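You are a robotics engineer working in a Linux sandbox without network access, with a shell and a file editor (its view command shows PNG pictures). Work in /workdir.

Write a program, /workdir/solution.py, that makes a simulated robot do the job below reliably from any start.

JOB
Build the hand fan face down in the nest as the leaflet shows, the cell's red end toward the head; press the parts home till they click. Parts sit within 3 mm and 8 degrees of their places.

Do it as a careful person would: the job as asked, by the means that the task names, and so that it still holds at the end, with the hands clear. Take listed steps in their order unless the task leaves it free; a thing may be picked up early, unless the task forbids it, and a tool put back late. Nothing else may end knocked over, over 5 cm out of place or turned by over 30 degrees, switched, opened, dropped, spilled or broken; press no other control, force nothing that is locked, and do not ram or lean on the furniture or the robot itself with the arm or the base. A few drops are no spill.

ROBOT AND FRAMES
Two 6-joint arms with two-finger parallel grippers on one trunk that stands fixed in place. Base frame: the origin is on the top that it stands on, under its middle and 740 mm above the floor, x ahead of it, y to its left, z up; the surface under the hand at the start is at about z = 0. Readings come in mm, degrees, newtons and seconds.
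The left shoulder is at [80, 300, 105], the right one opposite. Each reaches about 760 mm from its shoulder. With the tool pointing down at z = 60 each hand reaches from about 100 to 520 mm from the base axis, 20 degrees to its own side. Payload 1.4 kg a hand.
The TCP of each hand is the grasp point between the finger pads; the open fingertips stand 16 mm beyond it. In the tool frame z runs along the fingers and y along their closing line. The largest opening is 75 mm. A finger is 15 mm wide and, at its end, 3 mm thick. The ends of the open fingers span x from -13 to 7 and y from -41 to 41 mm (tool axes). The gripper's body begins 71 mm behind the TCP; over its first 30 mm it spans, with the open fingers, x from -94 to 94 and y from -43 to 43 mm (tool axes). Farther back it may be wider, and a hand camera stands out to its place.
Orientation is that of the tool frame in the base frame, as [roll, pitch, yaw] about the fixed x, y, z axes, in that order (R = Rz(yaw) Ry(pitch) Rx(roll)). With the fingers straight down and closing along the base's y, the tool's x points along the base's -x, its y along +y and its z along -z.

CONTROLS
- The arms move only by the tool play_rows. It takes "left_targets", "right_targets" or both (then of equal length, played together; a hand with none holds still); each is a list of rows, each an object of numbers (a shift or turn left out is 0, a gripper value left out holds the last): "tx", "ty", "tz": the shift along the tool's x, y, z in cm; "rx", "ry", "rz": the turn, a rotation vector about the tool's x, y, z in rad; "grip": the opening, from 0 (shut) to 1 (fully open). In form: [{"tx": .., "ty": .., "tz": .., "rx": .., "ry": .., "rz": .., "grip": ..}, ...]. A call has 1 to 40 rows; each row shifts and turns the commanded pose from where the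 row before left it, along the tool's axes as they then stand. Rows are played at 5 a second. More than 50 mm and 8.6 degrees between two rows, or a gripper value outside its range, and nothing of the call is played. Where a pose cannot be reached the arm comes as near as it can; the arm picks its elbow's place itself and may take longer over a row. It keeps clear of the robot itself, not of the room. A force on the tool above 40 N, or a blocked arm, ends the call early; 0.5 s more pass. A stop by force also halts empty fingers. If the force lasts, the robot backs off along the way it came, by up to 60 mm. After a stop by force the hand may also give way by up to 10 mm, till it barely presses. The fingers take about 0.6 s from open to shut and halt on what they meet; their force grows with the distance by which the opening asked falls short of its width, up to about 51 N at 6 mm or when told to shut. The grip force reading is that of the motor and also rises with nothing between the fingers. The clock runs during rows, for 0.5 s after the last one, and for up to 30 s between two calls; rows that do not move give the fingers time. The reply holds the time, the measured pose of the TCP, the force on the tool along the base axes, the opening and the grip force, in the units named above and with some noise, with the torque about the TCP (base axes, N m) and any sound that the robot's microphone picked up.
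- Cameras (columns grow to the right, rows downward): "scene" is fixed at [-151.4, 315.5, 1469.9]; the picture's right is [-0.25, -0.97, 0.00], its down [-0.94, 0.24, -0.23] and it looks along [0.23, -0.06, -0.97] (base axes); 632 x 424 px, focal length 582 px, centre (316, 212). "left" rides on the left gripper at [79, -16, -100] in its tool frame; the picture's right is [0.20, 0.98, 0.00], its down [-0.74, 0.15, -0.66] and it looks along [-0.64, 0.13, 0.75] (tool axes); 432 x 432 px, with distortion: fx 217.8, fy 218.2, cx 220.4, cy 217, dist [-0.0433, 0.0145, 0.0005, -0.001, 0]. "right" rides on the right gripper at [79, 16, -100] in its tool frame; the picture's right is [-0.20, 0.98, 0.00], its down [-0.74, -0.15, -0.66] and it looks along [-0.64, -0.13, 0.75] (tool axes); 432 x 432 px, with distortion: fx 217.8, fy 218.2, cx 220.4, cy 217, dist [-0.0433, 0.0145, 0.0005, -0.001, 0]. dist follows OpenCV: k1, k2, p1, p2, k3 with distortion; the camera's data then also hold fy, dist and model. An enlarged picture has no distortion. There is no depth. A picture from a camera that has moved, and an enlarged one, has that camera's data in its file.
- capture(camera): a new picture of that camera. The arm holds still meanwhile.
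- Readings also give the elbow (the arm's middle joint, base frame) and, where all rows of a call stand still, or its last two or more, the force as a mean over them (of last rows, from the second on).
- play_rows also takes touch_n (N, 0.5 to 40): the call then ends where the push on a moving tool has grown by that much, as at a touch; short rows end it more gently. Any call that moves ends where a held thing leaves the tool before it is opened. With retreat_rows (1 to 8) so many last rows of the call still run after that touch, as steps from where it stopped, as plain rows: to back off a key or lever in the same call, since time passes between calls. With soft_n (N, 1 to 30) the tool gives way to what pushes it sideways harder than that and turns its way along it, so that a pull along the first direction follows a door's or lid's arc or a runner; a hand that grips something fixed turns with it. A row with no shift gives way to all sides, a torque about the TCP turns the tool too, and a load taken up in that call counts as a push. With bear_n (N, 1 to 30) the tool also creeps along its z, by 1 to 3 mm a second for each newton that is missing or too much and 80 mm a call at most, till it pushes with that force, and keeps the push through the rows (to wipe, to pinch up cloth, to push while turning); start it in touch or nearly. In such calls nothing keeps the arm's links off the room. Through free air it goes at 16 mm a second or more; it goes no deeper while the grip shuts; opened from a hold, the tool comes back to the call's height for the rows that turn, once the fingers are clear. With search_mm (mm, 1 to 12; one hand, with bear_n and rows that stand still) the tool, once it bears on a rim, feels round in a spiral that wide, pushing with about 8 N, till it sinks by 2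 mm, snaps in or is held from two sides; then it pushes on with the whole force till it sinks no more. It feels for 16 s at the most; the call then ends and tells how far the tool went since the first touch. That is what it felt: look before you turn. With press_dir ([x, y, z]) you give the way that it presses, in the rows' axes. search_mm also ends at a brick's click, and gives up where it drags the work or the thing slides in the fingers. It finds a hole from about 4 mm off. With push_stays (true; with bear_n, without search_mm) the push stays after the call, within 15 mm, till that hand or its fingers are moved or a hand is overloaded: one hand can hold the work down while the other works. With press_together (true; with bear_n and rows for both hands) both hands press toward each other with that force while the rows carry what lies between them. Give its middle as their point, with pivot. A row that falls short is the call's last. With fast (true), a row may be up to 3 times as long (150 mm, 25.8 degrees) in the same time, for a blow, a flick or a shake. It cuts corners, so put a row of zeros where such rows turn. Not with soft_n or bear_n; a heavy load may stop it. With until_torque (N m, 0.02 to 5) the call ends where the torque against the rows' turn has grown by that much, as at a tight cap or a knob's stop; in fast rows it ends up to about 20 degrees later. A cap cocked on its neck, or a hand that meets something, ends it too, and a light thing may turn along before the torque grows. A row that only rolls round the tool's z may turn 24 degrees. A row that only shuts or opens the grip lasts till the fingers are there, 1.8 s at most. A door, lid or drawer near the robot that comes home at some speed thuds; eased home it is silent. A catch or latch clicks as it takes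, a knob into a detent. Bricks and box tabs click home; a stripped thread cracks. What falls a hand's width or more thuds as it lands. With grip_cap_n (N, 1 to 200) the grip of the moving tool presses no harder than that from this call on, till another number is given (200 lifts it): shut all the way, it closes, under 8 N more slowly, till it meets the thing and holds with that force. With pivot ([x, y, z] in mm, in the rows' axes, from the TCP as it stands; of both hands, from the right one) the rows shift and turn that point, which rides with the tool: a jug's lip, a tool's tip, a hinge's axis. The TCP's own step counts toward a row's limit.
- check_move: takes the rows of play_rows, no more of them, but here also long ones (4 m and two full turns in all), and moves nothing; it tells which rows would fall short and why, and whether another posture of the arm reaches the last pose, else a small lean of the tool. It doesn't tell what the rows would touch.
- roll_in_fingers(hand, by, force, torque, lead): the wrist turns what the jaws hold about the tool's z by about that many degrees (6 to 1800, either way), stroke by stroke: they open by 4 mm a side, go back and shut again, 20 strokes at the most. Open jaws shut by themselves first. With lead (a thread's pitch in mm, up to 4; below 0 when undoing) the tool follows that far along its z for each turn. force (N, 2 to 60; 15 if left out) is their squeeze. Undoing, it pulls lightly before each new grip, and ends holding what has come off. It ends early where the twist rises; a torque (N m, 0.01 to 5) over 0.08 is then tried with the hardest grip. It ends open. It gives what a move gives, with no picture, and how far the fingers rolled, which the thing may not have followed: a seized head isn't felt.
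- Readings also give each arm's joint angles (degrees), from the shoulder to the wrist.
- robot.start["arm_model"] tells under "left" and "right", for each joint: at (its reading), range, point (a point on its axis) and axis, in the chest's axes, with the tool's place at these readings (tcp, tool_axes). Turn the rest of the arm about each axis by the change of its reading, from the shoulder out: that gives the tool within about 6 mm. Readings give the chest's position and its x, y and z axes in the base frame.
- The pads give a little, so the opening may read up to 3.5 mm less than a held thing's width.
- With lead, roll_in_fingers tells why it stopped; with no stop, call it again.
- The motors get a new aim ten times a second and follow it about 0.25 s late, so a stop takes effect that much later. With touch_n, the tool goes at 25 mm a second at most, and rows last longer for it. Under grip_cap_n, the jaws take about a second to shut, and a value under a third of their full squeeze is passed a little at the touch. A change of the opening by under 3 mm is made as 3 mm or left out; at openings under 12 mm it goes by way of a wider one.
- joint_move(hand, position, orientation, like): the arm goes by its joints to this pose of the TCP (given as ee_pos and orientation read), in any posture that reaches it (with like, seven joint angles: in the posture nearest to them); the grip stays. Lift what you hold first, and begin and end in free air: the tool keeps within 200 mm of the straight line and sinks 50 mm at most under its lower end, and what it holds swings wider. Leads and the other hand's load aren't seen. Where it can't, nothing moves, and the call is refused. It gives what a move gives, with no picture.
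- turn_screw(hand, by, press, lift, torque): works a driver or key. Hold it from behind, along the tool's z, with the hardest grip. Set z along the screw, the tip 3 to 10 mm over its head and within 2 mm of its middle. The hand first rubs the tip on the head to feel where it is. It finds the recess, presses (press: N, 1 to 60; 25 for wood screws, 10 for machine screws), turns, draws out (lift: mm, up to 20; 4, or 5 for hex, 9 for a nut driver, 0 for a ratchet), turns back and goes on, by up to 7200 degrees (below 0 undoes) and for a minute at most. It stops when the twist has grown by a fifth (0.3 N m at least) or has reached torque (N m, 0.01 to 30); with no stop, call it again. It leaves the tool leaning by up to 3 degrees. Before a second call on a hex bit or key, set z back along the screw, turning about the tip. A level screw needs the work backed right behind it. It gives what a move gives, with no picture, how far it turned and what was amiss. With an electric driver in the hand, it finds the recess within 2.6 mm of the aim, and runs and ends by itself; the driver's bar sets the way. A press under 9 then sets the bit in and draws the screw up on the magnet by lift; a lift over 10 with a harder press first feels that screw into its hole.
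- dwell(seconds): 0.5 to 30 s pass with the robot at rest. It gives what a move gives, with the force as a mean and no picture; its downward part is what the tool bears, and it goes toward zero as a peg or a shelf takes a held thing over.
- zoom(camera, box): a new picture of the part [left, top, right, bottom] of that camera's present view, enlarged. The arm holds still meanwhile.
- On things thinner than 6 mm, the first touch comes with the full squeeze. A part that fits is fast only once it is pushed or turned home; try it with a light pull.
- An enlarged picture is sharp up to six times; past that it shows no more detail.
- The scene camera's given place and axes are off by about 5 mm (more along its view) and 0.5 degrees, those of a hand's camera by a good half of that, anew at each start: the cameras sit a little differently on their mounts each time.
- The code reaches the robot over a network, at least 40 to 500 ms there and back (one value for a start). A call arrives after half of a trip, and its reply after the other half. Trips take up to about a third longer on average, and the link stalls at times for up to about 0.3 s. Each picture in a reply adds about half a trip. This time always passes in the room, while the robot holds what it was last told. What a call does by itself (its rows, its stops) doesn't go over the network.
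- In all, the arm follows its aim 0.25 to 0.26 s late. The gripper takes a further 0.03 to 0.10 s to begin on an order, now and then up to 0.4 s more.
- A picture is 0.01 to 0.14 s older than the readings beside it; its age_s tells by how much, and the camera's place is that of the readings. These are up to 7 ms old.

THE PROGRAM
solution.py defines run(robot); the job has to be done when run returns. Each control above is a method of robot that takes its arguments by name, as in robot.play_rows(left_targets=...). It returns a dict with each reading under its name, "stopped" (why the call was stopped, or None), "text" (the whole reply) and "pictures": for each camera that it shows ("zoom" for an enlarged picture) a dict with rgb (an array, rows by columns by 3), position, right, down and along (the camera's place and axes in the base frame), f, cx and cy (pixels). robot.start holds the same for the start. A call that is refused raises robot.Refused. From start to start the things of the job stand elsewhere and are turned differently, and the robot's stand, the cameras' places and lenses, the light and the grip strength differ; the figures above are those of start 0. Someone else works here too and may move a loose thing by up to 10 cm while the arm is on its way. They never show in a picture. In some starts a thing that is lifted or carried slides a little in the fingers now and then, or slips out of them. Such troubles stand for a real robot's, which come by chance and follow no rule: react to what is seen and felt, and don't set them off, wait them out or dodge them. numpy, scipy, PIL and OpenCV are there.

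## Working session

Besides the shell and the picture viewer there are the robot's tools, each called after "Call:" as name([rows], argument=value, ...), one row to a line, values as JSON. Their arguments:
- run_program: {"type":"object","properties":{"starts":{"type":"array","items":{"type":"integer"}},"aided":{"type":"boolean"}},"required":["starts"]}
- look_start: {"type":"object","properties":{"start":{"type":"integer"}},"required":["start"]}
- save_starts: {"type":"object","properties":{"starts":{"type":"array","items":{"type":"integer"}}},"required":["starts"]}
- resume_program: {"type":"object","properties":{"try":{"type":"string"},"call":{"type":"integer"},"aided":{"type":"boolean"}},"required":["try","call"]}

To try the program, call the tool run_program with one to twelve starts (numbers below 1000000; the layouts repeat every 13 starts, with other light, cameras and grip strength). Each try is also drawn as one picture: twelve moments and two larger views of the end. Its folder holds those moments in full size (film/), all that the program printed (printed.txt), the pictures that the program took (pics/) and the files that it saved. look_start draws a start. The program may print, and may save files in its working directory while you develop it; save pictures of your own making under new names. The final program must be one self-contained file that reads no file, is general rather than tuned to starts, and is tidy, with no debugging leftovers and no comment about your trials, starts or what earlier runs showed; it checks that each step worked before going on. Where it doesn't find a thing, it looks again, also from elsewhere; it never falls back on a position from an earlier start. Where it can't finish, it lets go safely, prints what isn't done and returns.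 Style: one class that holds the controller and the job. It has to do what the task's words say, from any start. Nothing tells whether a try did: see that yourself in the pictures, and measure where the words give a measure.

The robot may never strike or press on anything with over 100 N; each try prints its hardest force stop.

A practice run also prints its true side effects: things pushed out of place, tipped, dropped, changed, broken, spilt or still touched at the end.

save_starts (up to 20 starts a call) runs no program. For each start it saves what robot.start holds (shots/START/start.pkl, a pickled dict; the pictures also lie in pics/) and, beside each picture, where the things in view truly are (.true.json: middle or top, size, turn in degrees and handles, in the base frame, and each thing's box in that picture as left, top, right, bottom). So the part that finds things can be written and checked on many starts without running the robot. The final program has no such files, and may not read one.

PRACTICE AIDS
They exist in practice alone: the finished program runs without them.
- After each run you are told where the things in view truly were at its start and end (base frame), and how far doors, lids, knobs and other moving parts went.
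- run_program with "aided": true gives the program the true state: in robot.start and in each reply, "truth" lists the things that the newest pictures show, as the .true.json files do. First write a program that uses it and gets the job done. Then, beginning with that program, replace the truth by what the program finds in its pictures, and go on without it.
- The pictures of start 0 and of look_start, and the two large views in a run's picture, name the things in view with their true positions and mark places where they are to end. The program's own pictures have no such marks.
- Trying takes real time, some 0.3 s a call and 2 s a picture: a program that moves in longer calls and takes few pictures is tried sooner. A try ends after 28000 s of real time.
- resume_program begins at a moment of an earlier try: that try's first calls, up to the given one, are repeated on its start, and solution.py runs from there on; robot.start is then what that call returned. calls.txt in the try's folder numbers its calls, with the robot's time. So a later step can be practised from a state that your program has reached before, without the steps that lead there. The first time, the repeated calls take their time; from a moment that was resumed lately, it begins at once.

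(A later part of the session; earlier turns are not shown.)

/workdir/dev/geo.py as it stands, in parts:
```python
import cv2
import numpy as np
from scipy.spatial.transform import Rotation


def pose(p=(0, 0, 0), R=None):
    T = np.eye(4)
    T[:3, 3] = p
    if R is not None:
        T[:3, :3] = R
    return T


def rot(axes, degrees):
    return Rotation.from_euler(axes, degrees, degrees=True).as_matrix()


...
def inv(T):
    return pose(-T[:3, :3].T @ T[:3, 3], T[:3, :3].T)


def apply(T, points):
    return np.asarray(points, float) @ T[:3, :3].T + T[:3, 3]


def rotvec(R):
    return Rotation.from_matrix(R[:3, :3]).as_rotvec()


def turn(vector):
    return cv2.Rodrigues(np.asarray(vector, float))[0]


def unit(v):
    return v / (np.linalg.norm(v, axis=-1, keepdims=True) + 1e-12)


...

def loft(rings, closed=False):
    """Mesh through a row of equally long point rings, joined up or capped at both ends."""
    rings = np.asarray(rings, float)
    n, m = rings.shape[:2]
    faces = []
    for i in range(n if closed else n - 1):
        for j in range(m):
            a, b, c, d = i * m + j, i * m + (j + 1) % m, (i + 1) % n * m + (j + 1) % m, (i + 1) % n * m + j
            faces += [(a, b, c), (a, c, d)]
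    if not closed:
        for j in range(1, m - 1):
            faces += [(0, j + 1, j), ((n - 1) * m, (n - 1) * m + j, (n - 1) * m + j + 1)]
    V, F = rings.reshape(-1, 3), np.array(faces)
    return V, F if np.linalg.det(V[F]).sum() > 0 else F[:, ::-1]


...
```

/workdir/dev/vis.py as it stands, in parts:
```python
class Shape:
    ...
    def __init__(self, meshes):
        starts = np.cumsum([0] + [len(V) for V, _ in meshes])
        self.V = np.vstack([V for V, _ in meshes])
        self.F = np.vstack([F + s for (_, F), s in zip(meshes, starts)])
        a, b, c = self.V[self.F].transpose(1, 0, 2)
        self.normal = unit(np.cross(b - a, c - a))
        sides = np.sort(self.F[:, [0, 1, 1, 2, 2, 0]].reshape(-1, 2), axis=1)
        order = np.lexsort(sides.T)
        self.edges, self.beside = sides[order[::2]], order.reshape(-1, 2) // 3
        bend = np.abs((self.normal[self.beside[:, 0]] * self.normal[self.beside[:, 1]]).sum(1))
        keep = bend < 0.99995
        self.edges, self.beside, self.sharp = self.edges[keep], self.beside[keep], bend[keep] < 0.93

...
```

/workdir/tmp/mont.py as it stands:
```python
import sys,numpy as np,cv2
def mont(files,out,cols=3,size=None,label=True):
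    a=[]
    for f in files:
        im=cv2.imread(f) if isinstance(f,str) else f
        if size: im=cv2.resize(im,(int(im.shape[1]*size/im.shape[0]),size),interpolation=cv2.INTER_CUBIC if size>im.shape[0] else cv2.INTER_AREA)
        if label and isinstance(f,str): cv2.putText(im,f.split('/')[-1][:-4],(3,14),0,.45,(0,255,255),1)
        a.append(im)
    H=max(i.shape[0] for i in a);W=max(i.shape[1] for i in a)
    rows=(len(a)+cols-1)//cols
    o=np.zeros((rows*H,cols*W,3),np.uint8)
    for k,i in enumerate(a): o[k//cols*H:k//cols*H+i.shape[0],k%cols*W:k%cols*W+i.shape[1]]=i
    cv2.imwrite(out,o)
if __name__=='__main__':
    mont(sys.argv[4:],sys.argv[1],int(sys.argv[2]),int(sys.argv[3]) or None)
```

View /workdir/tmp/a.png

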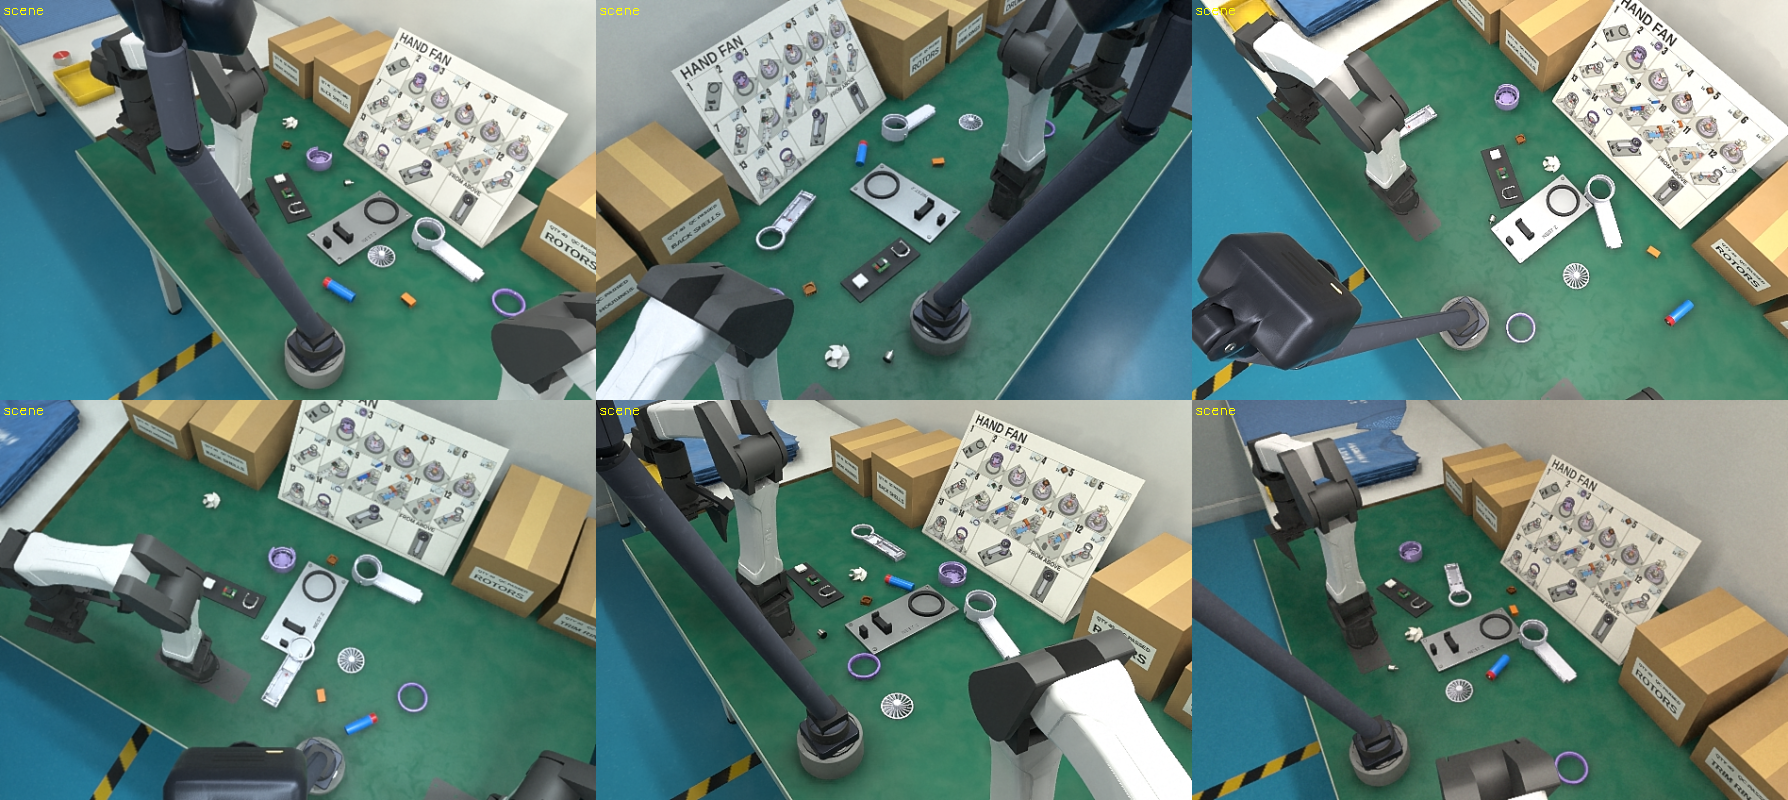

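```bash
cd /workdir && cp dev/geo.py src/a_geo.py && python3 - <<'E'
s=open('/workdir/src/a_geo.py').read()
s=s.replace('''import cv2
import numpy as np
from scipy.spatial.transform import Rotation
''','''"""Builds the hand fan in its nest, part by part as the leaflet shows.

Lengths are in mm and angles in degrees. Every part has an edge model in its own frame (origin under its
middle, +y toward the fan's head). Laying these models on the camera pictures gives the parts' poses, the
errors of the arms' readings and the pose of whatever is in the fingers.
"""
from types import SimpleNamespace

import cv2
import numpy as np
from scipy import ndimage
from scipy.optimize import least_squares
from scipy.spatial import cKDTree
from scipy.spatial.transform import Rotation

# ---------------------------------------------------------------- poses
''')
s=s.replace('''def loft(''','''def offset(A, B):
    """Shift (mm) and turn (radians) that bring pose A to pose B, in base axes."""
    return np.r_[B[:3, 3] - A[:3, 3], rotvec(B[:3, :3] @ A[:3, :3].T)]


def nudged(T, step):
    return pose(T[:3, 3] + step[:3], turn(step[3:]) @ T[:3, :3])


def raised(T, height):
    return pose([0, 0, height]) @ T


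# ---------------------------------------------------------------- meshes


def loft(''')
open('/workdir/src/a_geo.py','w').write(s)
E
cat > src/b_vis.py <<'E'


def solid(meshes):
    """Meshes joined into one shape, with the edges that a camera can see."""
    starts = np.cumsum([0] + [len(V) for V, _ in meshes])
    V = np.vstack([V for V, _ in meshes])
    F = np.vstack([F + s for (_, F), s in zip(meshes, starts)])
    a, b, c = V[F].transpose(1, 0, 2)
    normal = unit(np.cross(b - a, c - a))
    sides = np.sort(F[:, [0, 1, 1, 2, 2, 0]].reshape(-1, 2), axis=1)
    order = np.lexsort(sides.T)
    edges, beside = sides[order[::2]], order.reshape(-1, 2) // 3
    bend = np.abs((normal[beside[:, 0]] * normal[beside[:, 1]]).sum(1))
    keep = (bend < 0.99995) & (order[::2] % 3 != 2 - 2 * (order[::2] // 3 % 2))
    return SimpleNamespace(V=V, F=F, normal=normal, edges=edges[keep], beside=beside[keep], sharp=bend[keep] < 0.93)


def facing(shape, eye):
    return ((eye - shape.V[shape.F[:, 0]]) * shape.normal).sum(1) > 0


def hides(shape, eye, points):
    """Which of the points lie behind the shape as seen from the eye."""
    a, b, c = (shape.V[shape.F[facing(shape, eye)]] - eye).transpose(1, 0, 2)
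    volume = (a * np.cross(b, c)).sum(1)[:, None]
    rays = (points - eye).astype(np.float32)
    u, v, w = (rays @ (np.cross(p, q) / volume).T.astype(np.float32) for p, q in ((b, c), (c, a), (a, b)))
    beyond = 1 + 0.25 / np.linalg.norm(rays, axis=1, keepdims=True)
    return ((np.minimum(np.minimum(u, v), w) > 0) & (u + v + w > beyond)).any(1)


def outline(shape, eye, count):
    """Evenly spread points on the visible edges, as edge numbers and shares of their length."""
    front = facing(shape, eye)[shape.beside]
    seen = np.flatnonzero((front[:, 0] != front[:, 1]) | (shape.sharp & front[:, 0]))
    a, b = shape.V[shape.edges[seen]].transpose(1, 0, 2)
    length = np.linalg.norm(np.cross(b - a, unit(a - eye)), axis=1) + 1e-6
    ends = np.cumsum(length)
    marks = (np.arange(count) + 0.5) * ends[-1] / count
    k = np.searchsorted(ends, marks)
    edge, share = seen[k], 1 - (ends[k] - marks) / length[k]
    free = ~hides(shape, eye, on_edges(shape, edge, share)[0])
    return edge[free], share[free]


def on_edges(shape, edge, share):
    a, b = shape.V[shape.edges[edge]].transpose(1, 0, 2)
    return a + share[:, None] * (b - a), unit(b - a)


# ---------------------------------------------------------------- pictures


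def camera_pose(picture):
    axes = np.c_[picture["right"], picture["down"], picture["along"]]
    return pose(picture["position"], Rotation.from_matrix(axes).as_matrix())


def as_view(picture, T):
    """A picture without distortion, taken from the camera pose T."""
    rgb = picture["rgb"]
    return SimpleNamespace(T=T, rgb=rgb, f=picture["f"], c=np.array([picture["cx"], picture["cy"]]) - 0.5,
                           size=np.array(rgb.shape[1::-1]), screens=[], responses={},
                           smooth=cv2.GaussianBlur(rgb.astype(np.float32), (0, 0), 0.7))


def project(view, points):
    X = apply(inv(view.T), points)
    return view.c + view.f * X[..., :2] / np.maximum(X[..., 2:], 1)


def inside(view, uv, margin=3):
    return ((uv > margin) & (uv < view.size - 1 - margin)).all(-1)


def ground(view, uv, height=0):
    """Where the rays through these pixels meet a level plane."""
    rays = np.insert((np.asarray(uv) - view.c) / view.f, 2, 1, axis=-1) @ view.T[:3, :3].T
    return view.T[:3, 3] + rays * (height - view.T[2, 3]) / np.minimum(rays[..., 2:], -1e-3)


def sample(image, uv):
    uv = np.float32(uv)
    return cv2.remap(image, uv[..., 0], uv[..., 1], cv2.INTER_LINEAR, borderMode=cv2.BORDER_REPLICATE)


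def pixels_per_mm(view, point):
    return view.f / max(apply(inv(view.T), point)[2], 1)


def unscreened(view, X, screens=()):
    """Which points are in the picture and behind none of the (shape, pose) screens."""
    keep = inside(view, project(view, X))
    for screen, S in [*view.screens, *screens]:
        keep[keep] = ~hides(screen, apply(inv(S), view.T[:3, 3]), apply(inv(S), X[keep]))
    return keep


def visible(view, shape, T, screens, count):
    edge, share = outline(shape, apply(inv(T), view.T[:3, 3]), count)
    keep = unscreened(view, apply(T, on_edges(shape, edge, share)[0]), screens)
    return edge[keep], share[keep]


def lines(view, X, along):
    """Pixels of edge points and the normals of the edges there."""
    uv = project(view, X)
    t = unit(project(view, X + 0.1 * along) - uv)
    return uv, np.stack([-t[..., 1], t[..., 0]], -1)


def match(view, uv, normal, spread):
    """Offset along the normal to the likeliest colour step for each edge point, and how much it counts."""
    reach = int(2.5 * spread) + 4
    s = np.arange(-reach, reach + 1)
    line = uv[:, None] + s[:, None] * normal[:, None]
    side = normal[:, None, ::-1] * [1.5, -1.5]
    colour = sum(sample(view.smooth, line + k * side) for k in (-1, 0, 1)) / 3
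    g = np.linalg.norm(colour[:, 2:] - colour[:, :-2], axis=2) / 2
    a, b, c = g[:, :-2], g[:, 1:-1], g[:, 2:]
    at = s[2:-2] + np.clip(0.5 * (a - c) / np.minimum(a - 2 * b + c, -1e-6), -0.5, 0.5)
    weight = ((b > a) & (b >= c) & (b > 2)) * b / (b + 8) * np.exp(-0.5 * (at / spread) ** 2)
    best = np.arange(len(uv)), weight.argmax(1)
    return at[best], weight[best]


def slopes(view, X, normal, centre):
    """How far edge points move along their normals (pixels) for a shift and a turn about the centre."""
    Y = apply(inv(view.T), X)
    g = np.c_[normal, -(normal * Y[:, :2]).sum(1) / Y[:, 2]] * view.f / Y[:, 2:] @ view.T[:3, :3].T
    return np.c_[g, np.cross(X - centre, g)]


def responses(view, shrink):
    """For eight directions, how clearly an edge of that direction passes each pixel of a smaller copy."""
    if shrink not in view.responses:
        small = cv2.resize(view.smooth, None, fx=1 / shrink, fy=1 / shrink, interpolation=cv2.INTER_AREA)
        gx, gy = (cv2.Sobel(small, cv2.CV_32F, *d, scale=1 / 8) for d in ((1, 0), (0, 1)))
        g = [np.linalg.norm(gx * np.float32(np.cos(a)) + gy * np.float32(np.sin(a)), axis=2)
             for a in np.arange(8) * np.pi / 8]
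        view.responses[shrink] = [cv2.GaussianBlur((g[k] - g[k - 4]).clip(0) / (g[k] + 6), (0, 0), 0.8)
                                  for k in range(8)]
    return view.responses[shrink]


def search(view, shape, poses, radius, cell, screens=(), keep=4):
    """The best fitting few of the poses, each shifted level by up to the radius."""
    scale = pixels_per_mm(view, poses[0][:3, 3])
    shrink = max(1, round(cell * scale))
    n = int(min(radius * scale / shrink + 1, 150))
    maps = [cv2.copyMakeBorder(m, n, n, n, n, cv2.BORDER_CONSTANT, value=float(m.mean()))
            for m in responses(view, shrink)]
    found = []
    for T in poses:
        X, along = on_edges(shape, *visible(view, shape, T, screens, 350))
        if len(X) < 15:
            continue
        X = apply(T, X)
        uv, normal = lines(view, X, along @ T[:3, :3].T)
        kinds = np.round(np.arctan2(normal[:, 1], normal[:, 0]) * 8 / np.pi).astype(int) % 8
        cells = np.clip((uv + 0.5) / shrink, 0, np.array(maps[0].shape[::-1]) - 2 * n - 1).astype(int)
        score = sum(maps[k][v:v + 2 * n + 1, u:u + 2 * n + 1] for k, (u, v) in zip(kinds, cells)) / (len(X) + 10)
        middle = X.mean(0)
        for _ in range(2):
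            _, best, _, at = cv2.minMaxLoc(score)
            cv2.circle(score, at, 3, 0, -1)
            shift = ground(view, project(view, middle) + (np.array(at) - n) * shrink, middle[2]) - middle
            found.append((best, pose(shift) @ T))
    return [T for _, T in sorted(found, key=lambda f: -f[0])[:keep]]


def spread_of(sigma):
    """Covariance for deviations given in mm and degrees."""
    return np.diag(np.r_[sigma[:3], np.radians(sigma[3:])] ** 2)


def fit(sights, T, sigma, screens=(), spreads=(6, 4, 2.5, 1.5, 1.2), expected=None, count=900):
    """Pose that lays each (view, shape) pair's edges on its picture, held to the expected pose by sigma.

    Gives the pose, the share of the edges that were met, and the covariance."""
    expected = T if expected is None else expected
    firm = np.linalg.inv(spread_of(sigma) if np.ndim(sigma) == 1 else sigma)
    for spread in spreads:
        marks = [(view, *on_edges(shape, *visible(view, shape, T, screens, count))) for view, shape in sights]
        marks = [m for m in marks if len(m[1]) > 5]
        if not marks:
            return T, 0.0, np.linalg.inv(firm)
        for _ in range(3):
            H, b, met = firm.copy(), firm @ offset(T, expected), []
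            for view, X, along in marks:
                X = apply(T, X)
                uv, normal = lines(view, X, along @ T[:3, :3].T)
                away, weight = match(view, uv, normal, spread)
                J = slopes(view, X, normal, T[:3, 3])
                met.append(weight)
                weight = weight / (spread ** 2 + 2 * away ** 2)
                H += J.T @ (J * weight[:, None])
                b += J.T @ (away * weight)
            T = nudged(T, np.linalg.solve(H, b))
    met = np.concatenate(met)
    return T, met.sum() / (len(met) + 10), np.linalg.inv(H)
E
python3 - <<'E'
s=open('/workdir/src/b_vis.py').read()
s=s.replace("keep = (bend < 0.99995) & (order[::2] % 3 != 2 - 2 * (order[::2] // 3 % 2))","keep = bend < 0.99995")
open('/workdir/src/b_vis.py','w').write(s)
E
cat > dev/tools.py <<'E'
import json,glob,sys,pickle,inspect,os,time
for _f in sorted(glob.glob('/workdir/src/[a-d]_*.py')): exec(open(_f).read())
sys.path.insert(0,'/workdir/tmp')
from mont import mont
np.set_printoptions(precision=2,suppress=True,linewidth=170)
def load(path):
    path=path.removesuffix('.png');j=json.load(open(path+'.json'))
    j={k:np.array(v) if isinstance(v,list) and k!='truth' else v for k,v in j.items()}
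    j['rgb']=cv2.imread(path+'.png')[...,::-1].copy();v=as_view(j,j['cam'] if 'cam' in j else camera_pose(j));v.j=j;v.name=path;return v
def truth(s):
    j=json.load(open(f'/workdir/shots/{s%13}/pics/000_scene.true.json'));return {t['name']:t for t in j['things']}
def overlay(v,items,zoom=2,crop=True,count=1500,screens=(),pad=12):
    uvs=[]
    for sh,T in items:
        e,s=visible(v,sh,T,[i for i in items if i[0] is not sh]+list(screens),count); uvs.append(project(v,apply(T,on_edges(sh,e,s)[0])))
    uv=np.vstack(uvs);lo=np.zeros(2);hi=v.size
    if crop and len(uv): lo=np.maximum(uv.min(0)-pad,0).astype(int);hi=np.minimum(uv.max(0)+pad,v.size).astype(int)
    lo=np.int32(lo);im=v.rgb[lo[1]:hi[1],lo[0]:hi[0],::-1]
    if zoom>20: zoom=zoom/max(im.shape[:2])
    im=cv2.resize(im,None,fx=zoom,fy=zoom,interpolation=cv2.INTER_CUBIC)
    for k,uv in enumerate(uvs):
        for p in (uv-lo+.5)*zoom-.5: cv2.circle(im,tuple(np.int32(p*16)),10,[(0,0,255),(0,255,255),(255,0,255),(255,255,0)][k%4],-1,cv2.LINE_AA,4)
    return im
def rectify(v,T,x0,x1,y0,y1,px=10,grid=5):
    X,Y=np.meshgrid(np.arange(x0,x1,1/px),np.arange(y1,y0,-1/px))
    uv=project(v,apply(T,np.stack([X,Y,0*X],-1))).astype(np.float32)
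    im=cv2.remap(v.rgb,uv[...,0],uv[...,1],cv2.INTER_CUBIC)[...,::-1].copy();g=im.copy()
    for x in range(int(np.ceil(x0/grid))*grid,int(x1)+1,grid):
        u=int(round((x-x0)*px));cv2.line(g,(u,0),(u,9999),(0,255,255),1);cv2.putText(im,str(x),(u+1,10),0,.35,(0,0,255),1)
    for y in range(int(np.ceil(y0/grid))*grid,int(y1)+1,grid):
        u=int(round((y1-y)*px));cv2.line(g,(0,u),(9999,u),(0,255,255),1);cv2.putText(im,str(y),(0,u-2),0,.35,(0,0,255),1)
    return cv2.addWeighted(im,.75,g,.25,0)
def truepose(t,z=None):
    return pose(np.array(t['centre'])*[1,1,0]+[0,0,t['foot_top_z'][0] if z is None else z],rot('z',t['yaw']))
def defaults(f): return {k:float(p.default) for k,p in inspect.signature(f).parameters.items()}
def bundle(build,P,data,free,spreads=(3,2,1.5,1.2,1.2),psig=1.0,count=1500):
    """data: list of dict(v,T,sigma,screens,T0); joint fit of params and poses"""
    P=dict(P);P0=dict(P);n=len(free)
    for d in data:d.setdefault('T0',d['T'].copy())
    for spread in spreads:
        sh=solid(build(**P));dV=[(np.vstack([m[0] for m in build(**(P|{k:P[k]+.01}))])-sh.V)/.01 for k in free]
        H=np.eye(n)/psig**2;b=np.array([P0[k]-P[k] for k in free])/psig**2;back=[]
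        for d in data:
            v=d['v'];d['T'],d['q'],_=fit([(v,sh)],d['T'],d['sigma'],d.get('screens',()),(spread,),d['T0'],count);T=d['T']
            e,s=visible(v,sh,T,d.get('screens',()),count)
            if len(e)<10:continue
            X,al=on_edges(sh,e,s);X=apply(T,X);uv,nm=lines(v,X,al@T[:3,:3].T);off,w=match(v,uv,nm,spread);w=w/(spread**2+2*off**2)
            J=slopes(v,X,nm,T[:3,3]);E=sh.edges[e]
            K=np.stack([((D[E[:,0]]*(1-s[:,None])+D[E[:,1]]*s[:,None])@T[:3,:3].T*J[:,:3]).sum(1) for D in dV],1)
            firm=np.linalg.inv(spread_of(d['sigma']))
            A=firm+J.T@(J*w[:,None]);a=J.T@(off*w)+firm@offset(T,d['T0']);B=J.T@(K*w[:,None])
            H+=K.T@(K*w[:,None])-B.T@np.linalg.solve(A,B);b+=K.T@(off*w)-B.T@np.linalg.solve(A,a);back.append((d,A,a,B))
        st=np.linalg.solve(H,b)
        for k,x in zip(free,st):P[k]+=x
        for d,A,a,B in back: d['T']=nudged(d['T'],np.linalg.solve(A,a-B@st))
    sd=np.sqrt(np.diag(np.linalg.inv(H)))
    print(' '.join(f'{k}={P[k]:.2f}'+(f'(±{s:.2f})' if s>.08 else '')+',' for k,s in zip(free,sd)));print('q',np.array([d['q'] for d in data]))
    return P
def locate(v,sh,T,sigma,radius,cell=.7,yaws=(0,),screens=(),keep=4,spreads=(6,4,2.5,1.5,1.2)):
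    c=search(v,sh,[pose(T[:3,3],rot('z',a)@T[:3,:3]) for a in yaws],radius,cell,screens,keep)
    if not c: return T,0
    return max((fit([(v,sh)],C,sigma,screens,spreads)[:2] for C in c),key=lambda r:r[1])
E
head -c 300 shots/0/pics/000_scene.true.json; echo
cat > tmp/fing.py <<'E'
exec(open('dev/tools.py').read())
def finger(w,t0=2.6,t1=3.2,t2=6,t3=15,i0=0,i2=0.5,i3=1.3,d2=20,b2=-25,b0=-6.3,f2=6.5,f3=6.5):
    rows=[(0,b0,6.5,i0,t0),(1,b0-.9,6.5,i0,t1),(d2,b2,f2,i2,t2),(45,-49,f3,i3,t3)]
    m=loft([[(xb,w/2+i,16-d),(xf,w/2+i,16-d),(xf,w/2+t,16-d),(xb,w/2+t,16-d)] for d,xb,xf,i,t in rows])
    return [m,(m[0]*[1,-1,1],m[1][:,::-1])]
P=defaults(lambda t0=2.6,t1=3.2,t2=6,t3=15,i0=0,i2=0.5,i3=1.3,d2=20,b2=-25,b0=-6.3,f2=6.5,f3=6.5:0)
ims=[]
for s in(5,7,8):
  for side in('left','right'):
    V=[load(f) for f in sorted(glob.glob(f'runs/011_start{s}/my/tip_{side}*.png'))]
    for v in V: v.T=v.j['X0']@inv(camera_pose(v.j)@np.eye(4))@camera_pose(v.j)
    S=[(v,solid(finger(max(v.j['w'],0.3),**P))) for v in V]
    T,q,C=fit(S,np.eye(4),[3,3,3,.3,.3,.3],spreads=(25,18,12,8,6,4,3,2))
    print(s,side,offset(np.eye(4),T),q,[v.j['w'] for v in V],(inv(T)@V[0].T)[:3,3])
    if s==5: ims+=[overlay(v,[(sh,T)],1,False) for v,sh in S][:4]
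mont(ims,'tmp/a.png',4)
E
python3 tmp/fing.py
```

```text
{"time_s": 0.0, "things": [{"name": "front housing", "centre": [170.0, 53.0, 13.0], "size": [59.0, 59.0, 26.0], "yaw": 150.0, "tilt": 0, "foot_top_z": [0.0, 26.0], "box": [372, 191, 396, 215]}, {"name": "ceramic cooler tile", "centre": [232.0, 416.0, 16.0], "size": [20.0, 20.0, 4.0], "yaw": -123.0, 
5 left [-1.33  0.52 -3.61  0.    0.01 -0.01] 0.3355995638720842 [0.0, 10.1, 40.0, 40.0, 74.9, 74.9] [ 81.24 -15.17 -95.33]
5 right [ 3.27  2.41 -3.75  0.02  0.    0.  ] 0.32909009606176204 [0.0, 10.1, 40.0, 40.0, 74.9, 74.9] [ 75.35  11.96 -97.37]
7 left [ 2.47 -0.19 -4.44  0.    0.   -0.  ] 0.3094274416511812 [0.0, 10.0, 40.0, 40.0, 75.2, 75.2] [ 77.42 -16.13 -95.24]
7 right [ 1.98 -0.64 -2.63  0.    0.01  0.01] 0.35315696254180684 [0.0, 10.0, 40.0, 40.0, 75.2, 75.2] [ 76.94  16.4  -97.98]
8 left [-0.66  0.16 -3.4   0.   -0.   -0.01] 0.33568630427373186 [0.0, 9.9, 39.9, 39.9, 74.9, 74.9] [ 79.74 -16.71 -96.81]
8 right [-1.02 -0.07 -2.15  0.    0.01  0.01] 0.36482689544891506 [0.0, 9.9, 39.9, 39.9, 74.9, 74.9] [ 80.75  16.06 -98.55]
```

View /workdir/tmp/a.png

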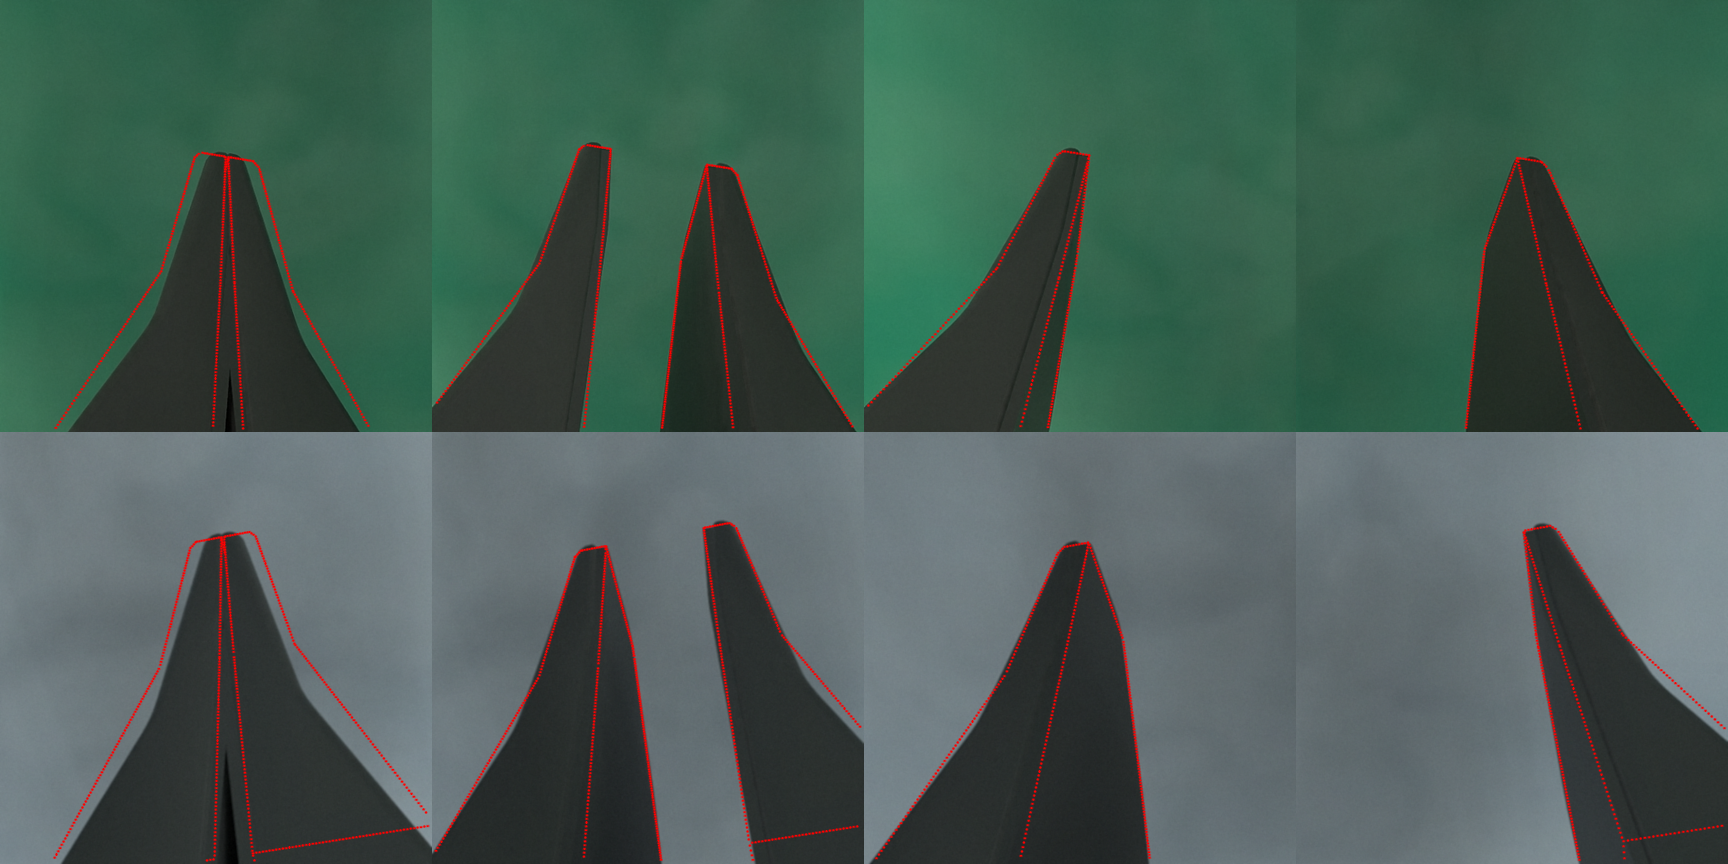

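```bash
cd /workdir && cat > tmp/fing.py <<'E'
exec(open('dev/tools.py').read())
def finger(w,t0=2.2,t1=3.0,t2=6.3,t3=15,i0=0,i2=0.3,i3=1.3,d2=24,b2=-25,b0=-6.3,f2=6.5,f3=6.5,b3=-49):
    rows=[(0,b0,6.5,i0,t0),(1,b0-.9,6.5,i0,t1),(d2,b2,f2,i2,t2),(50,b3,f3,i3,t3)]
    m=loft([[(xb,w/2+i,16-d),(xf,w/2+i,16-d),(xf,w/2+t,16-d),(xb,w/2+t,16-d)] for d,xb,xf,i,t in rows])
    return [m,(m[0]*[1,-1,1],m[1][:,::-1])]
P={k:float(p.default) for k,p in list(inspect.signature(finger).parameters.items())[1:]}
free=['t0','t1','t2','t3','i0','i2','i3','d2','b2','b3']
def sil(w,P):
    s=solid(finger(w,**P));s.sharp[:]=False;return s
G=[]
for s in(5,7,8):
  for side in('left','right'):
    V=[load(f) for f in sorted(glob.glob(f'runs/011_start{s}/my/tip_{side}*.png'))][1:]
    for v in V: v.T=v.j['X0']
    T,q,C=fit([(v,sil(v.j['w'],P)) for v in V],np.eye(4),[3,3,3,.2,.2,.2],spreads=(25,18,12,8,6,4))
    G.append([V,T,s,side])
x=np.r_[[P[k] for k in free],np.concatenate([offset(np.eye(4),g[1]) for g in G])];x0=x.copy();n=len(free)
for spread in(5,4,3,2,1.5,1.5):
    M=[];P.update(zip(free,x))
    for k,(V,*_) in enumerate(G):
        T=nudged(np.eye(4),x[n+6*k:n+6*k+6])
        for v in V:
            sh=sil(v.j['w'],P);e,s=visible(v,sh,T,(),500);X,al=on_edges(sh,e,s);ok=X[:,2]>-22;e,s,X,al=e[ok],s[ok],X[ok],al[ok]
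            uv,nm=lines(v,apply(T,X),al@T[:3,:3].T);off,w=match(v,uv,nm,spread)
            M.append((k,v,sh.edges[e],s,uv+off[:,None]*nm,nm,np.sqrt(w)))
    def res(x):
        Q=P|dict(zip(free,x));out=[(x[:n]-x0[:n])/2,(x[n:].reshape(-1,6)/np.r_[2,2,2,[.003]*3]).ravel()]
        for k,v,E,s,uv,nm,w in M:
            V=np.vstack([m[0] for m in finger(v.j['w'],**Q)]);X=V[E[:,0]]*(1-s[:,None])+V[E[:,1]]*s[:,None]
            out.append(((project(v,apply(nudged(np.eye(4),x[n+6*k:n+6*k+6]),X))-uv)*nm).sum(1)*w*.3)
        return np.concatenate(out)
    r=least_squares(res,x,loss='soft_l1',x_scale='jac',max_nfev=8);x=r.x;print(np.std(r.fun[n+36:])/.3)
P.update(zip(free,x));print({k:round(v,2) for k,v in P.items()});ims=[]
for k,(V,_,s,side) in enumerate(G):
    d=x[n+6*k:n+6*k+6];T=nudged(np.eye(4),d);print(s,side,d[:3],np.degrees(d[3:]),(inv(T)@V[0].T)[:3,3])
    if s==5: ims+=[overlay(v,[(sil(v.j['w'],P),T)],1,False) for v in V][:4]
mont(ims,'tmp/a.png',4)
E
python3 tmp/fing.py
```

```text
0.9296002282816589
0.8433774928638657
0.7761842642798139
0.6802782755686085
0.5743041529287639
0.5556994145509752
{'t0': np.float64(2.51), 't1': np.float64(3.04), 't2': np.float64(7.63), 't3': np.float64(17.01), 'i0': np.float64(0.05), 'i2': np.float64(0.29), 'i3': np.float64(3.02), 'd2': np.float64(26.95), 'b2': np.float64(-27.96), 'b0': -6.3, 'f2': 6.5, 'f3': 6.5, 'b3': np.float64(-49.0)}
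5 left [-1.37  0.54 -2.87] [ 0.12 -0.04 -0.31] [ 80.36 -15.49 -96.8 ]
5 right [ 3.07  2.29 -3.17] [ 0.37  0.19 -0.08] [ 75.58  13.15 -97.8 ]
7 left [ 2.37 -0.14 -3.63] [ 0.1  -0.07  0.11] [ 76.94 -16.52 -96.45]
7 right [ 1.89 -0.71 -1.79] [ 0.01 -0.09  0.26] [ 76.19  17.04 -99.39]
8 left [-0.81  0.11 -2.78] [-0.21 -0.04 -0.35] [ 80.12 -16.4  -97.28]
8 right [-1.13 -0.09 -1.32] [0.13 0.04 0.14] [  79.94   16.4  -100.06]
```

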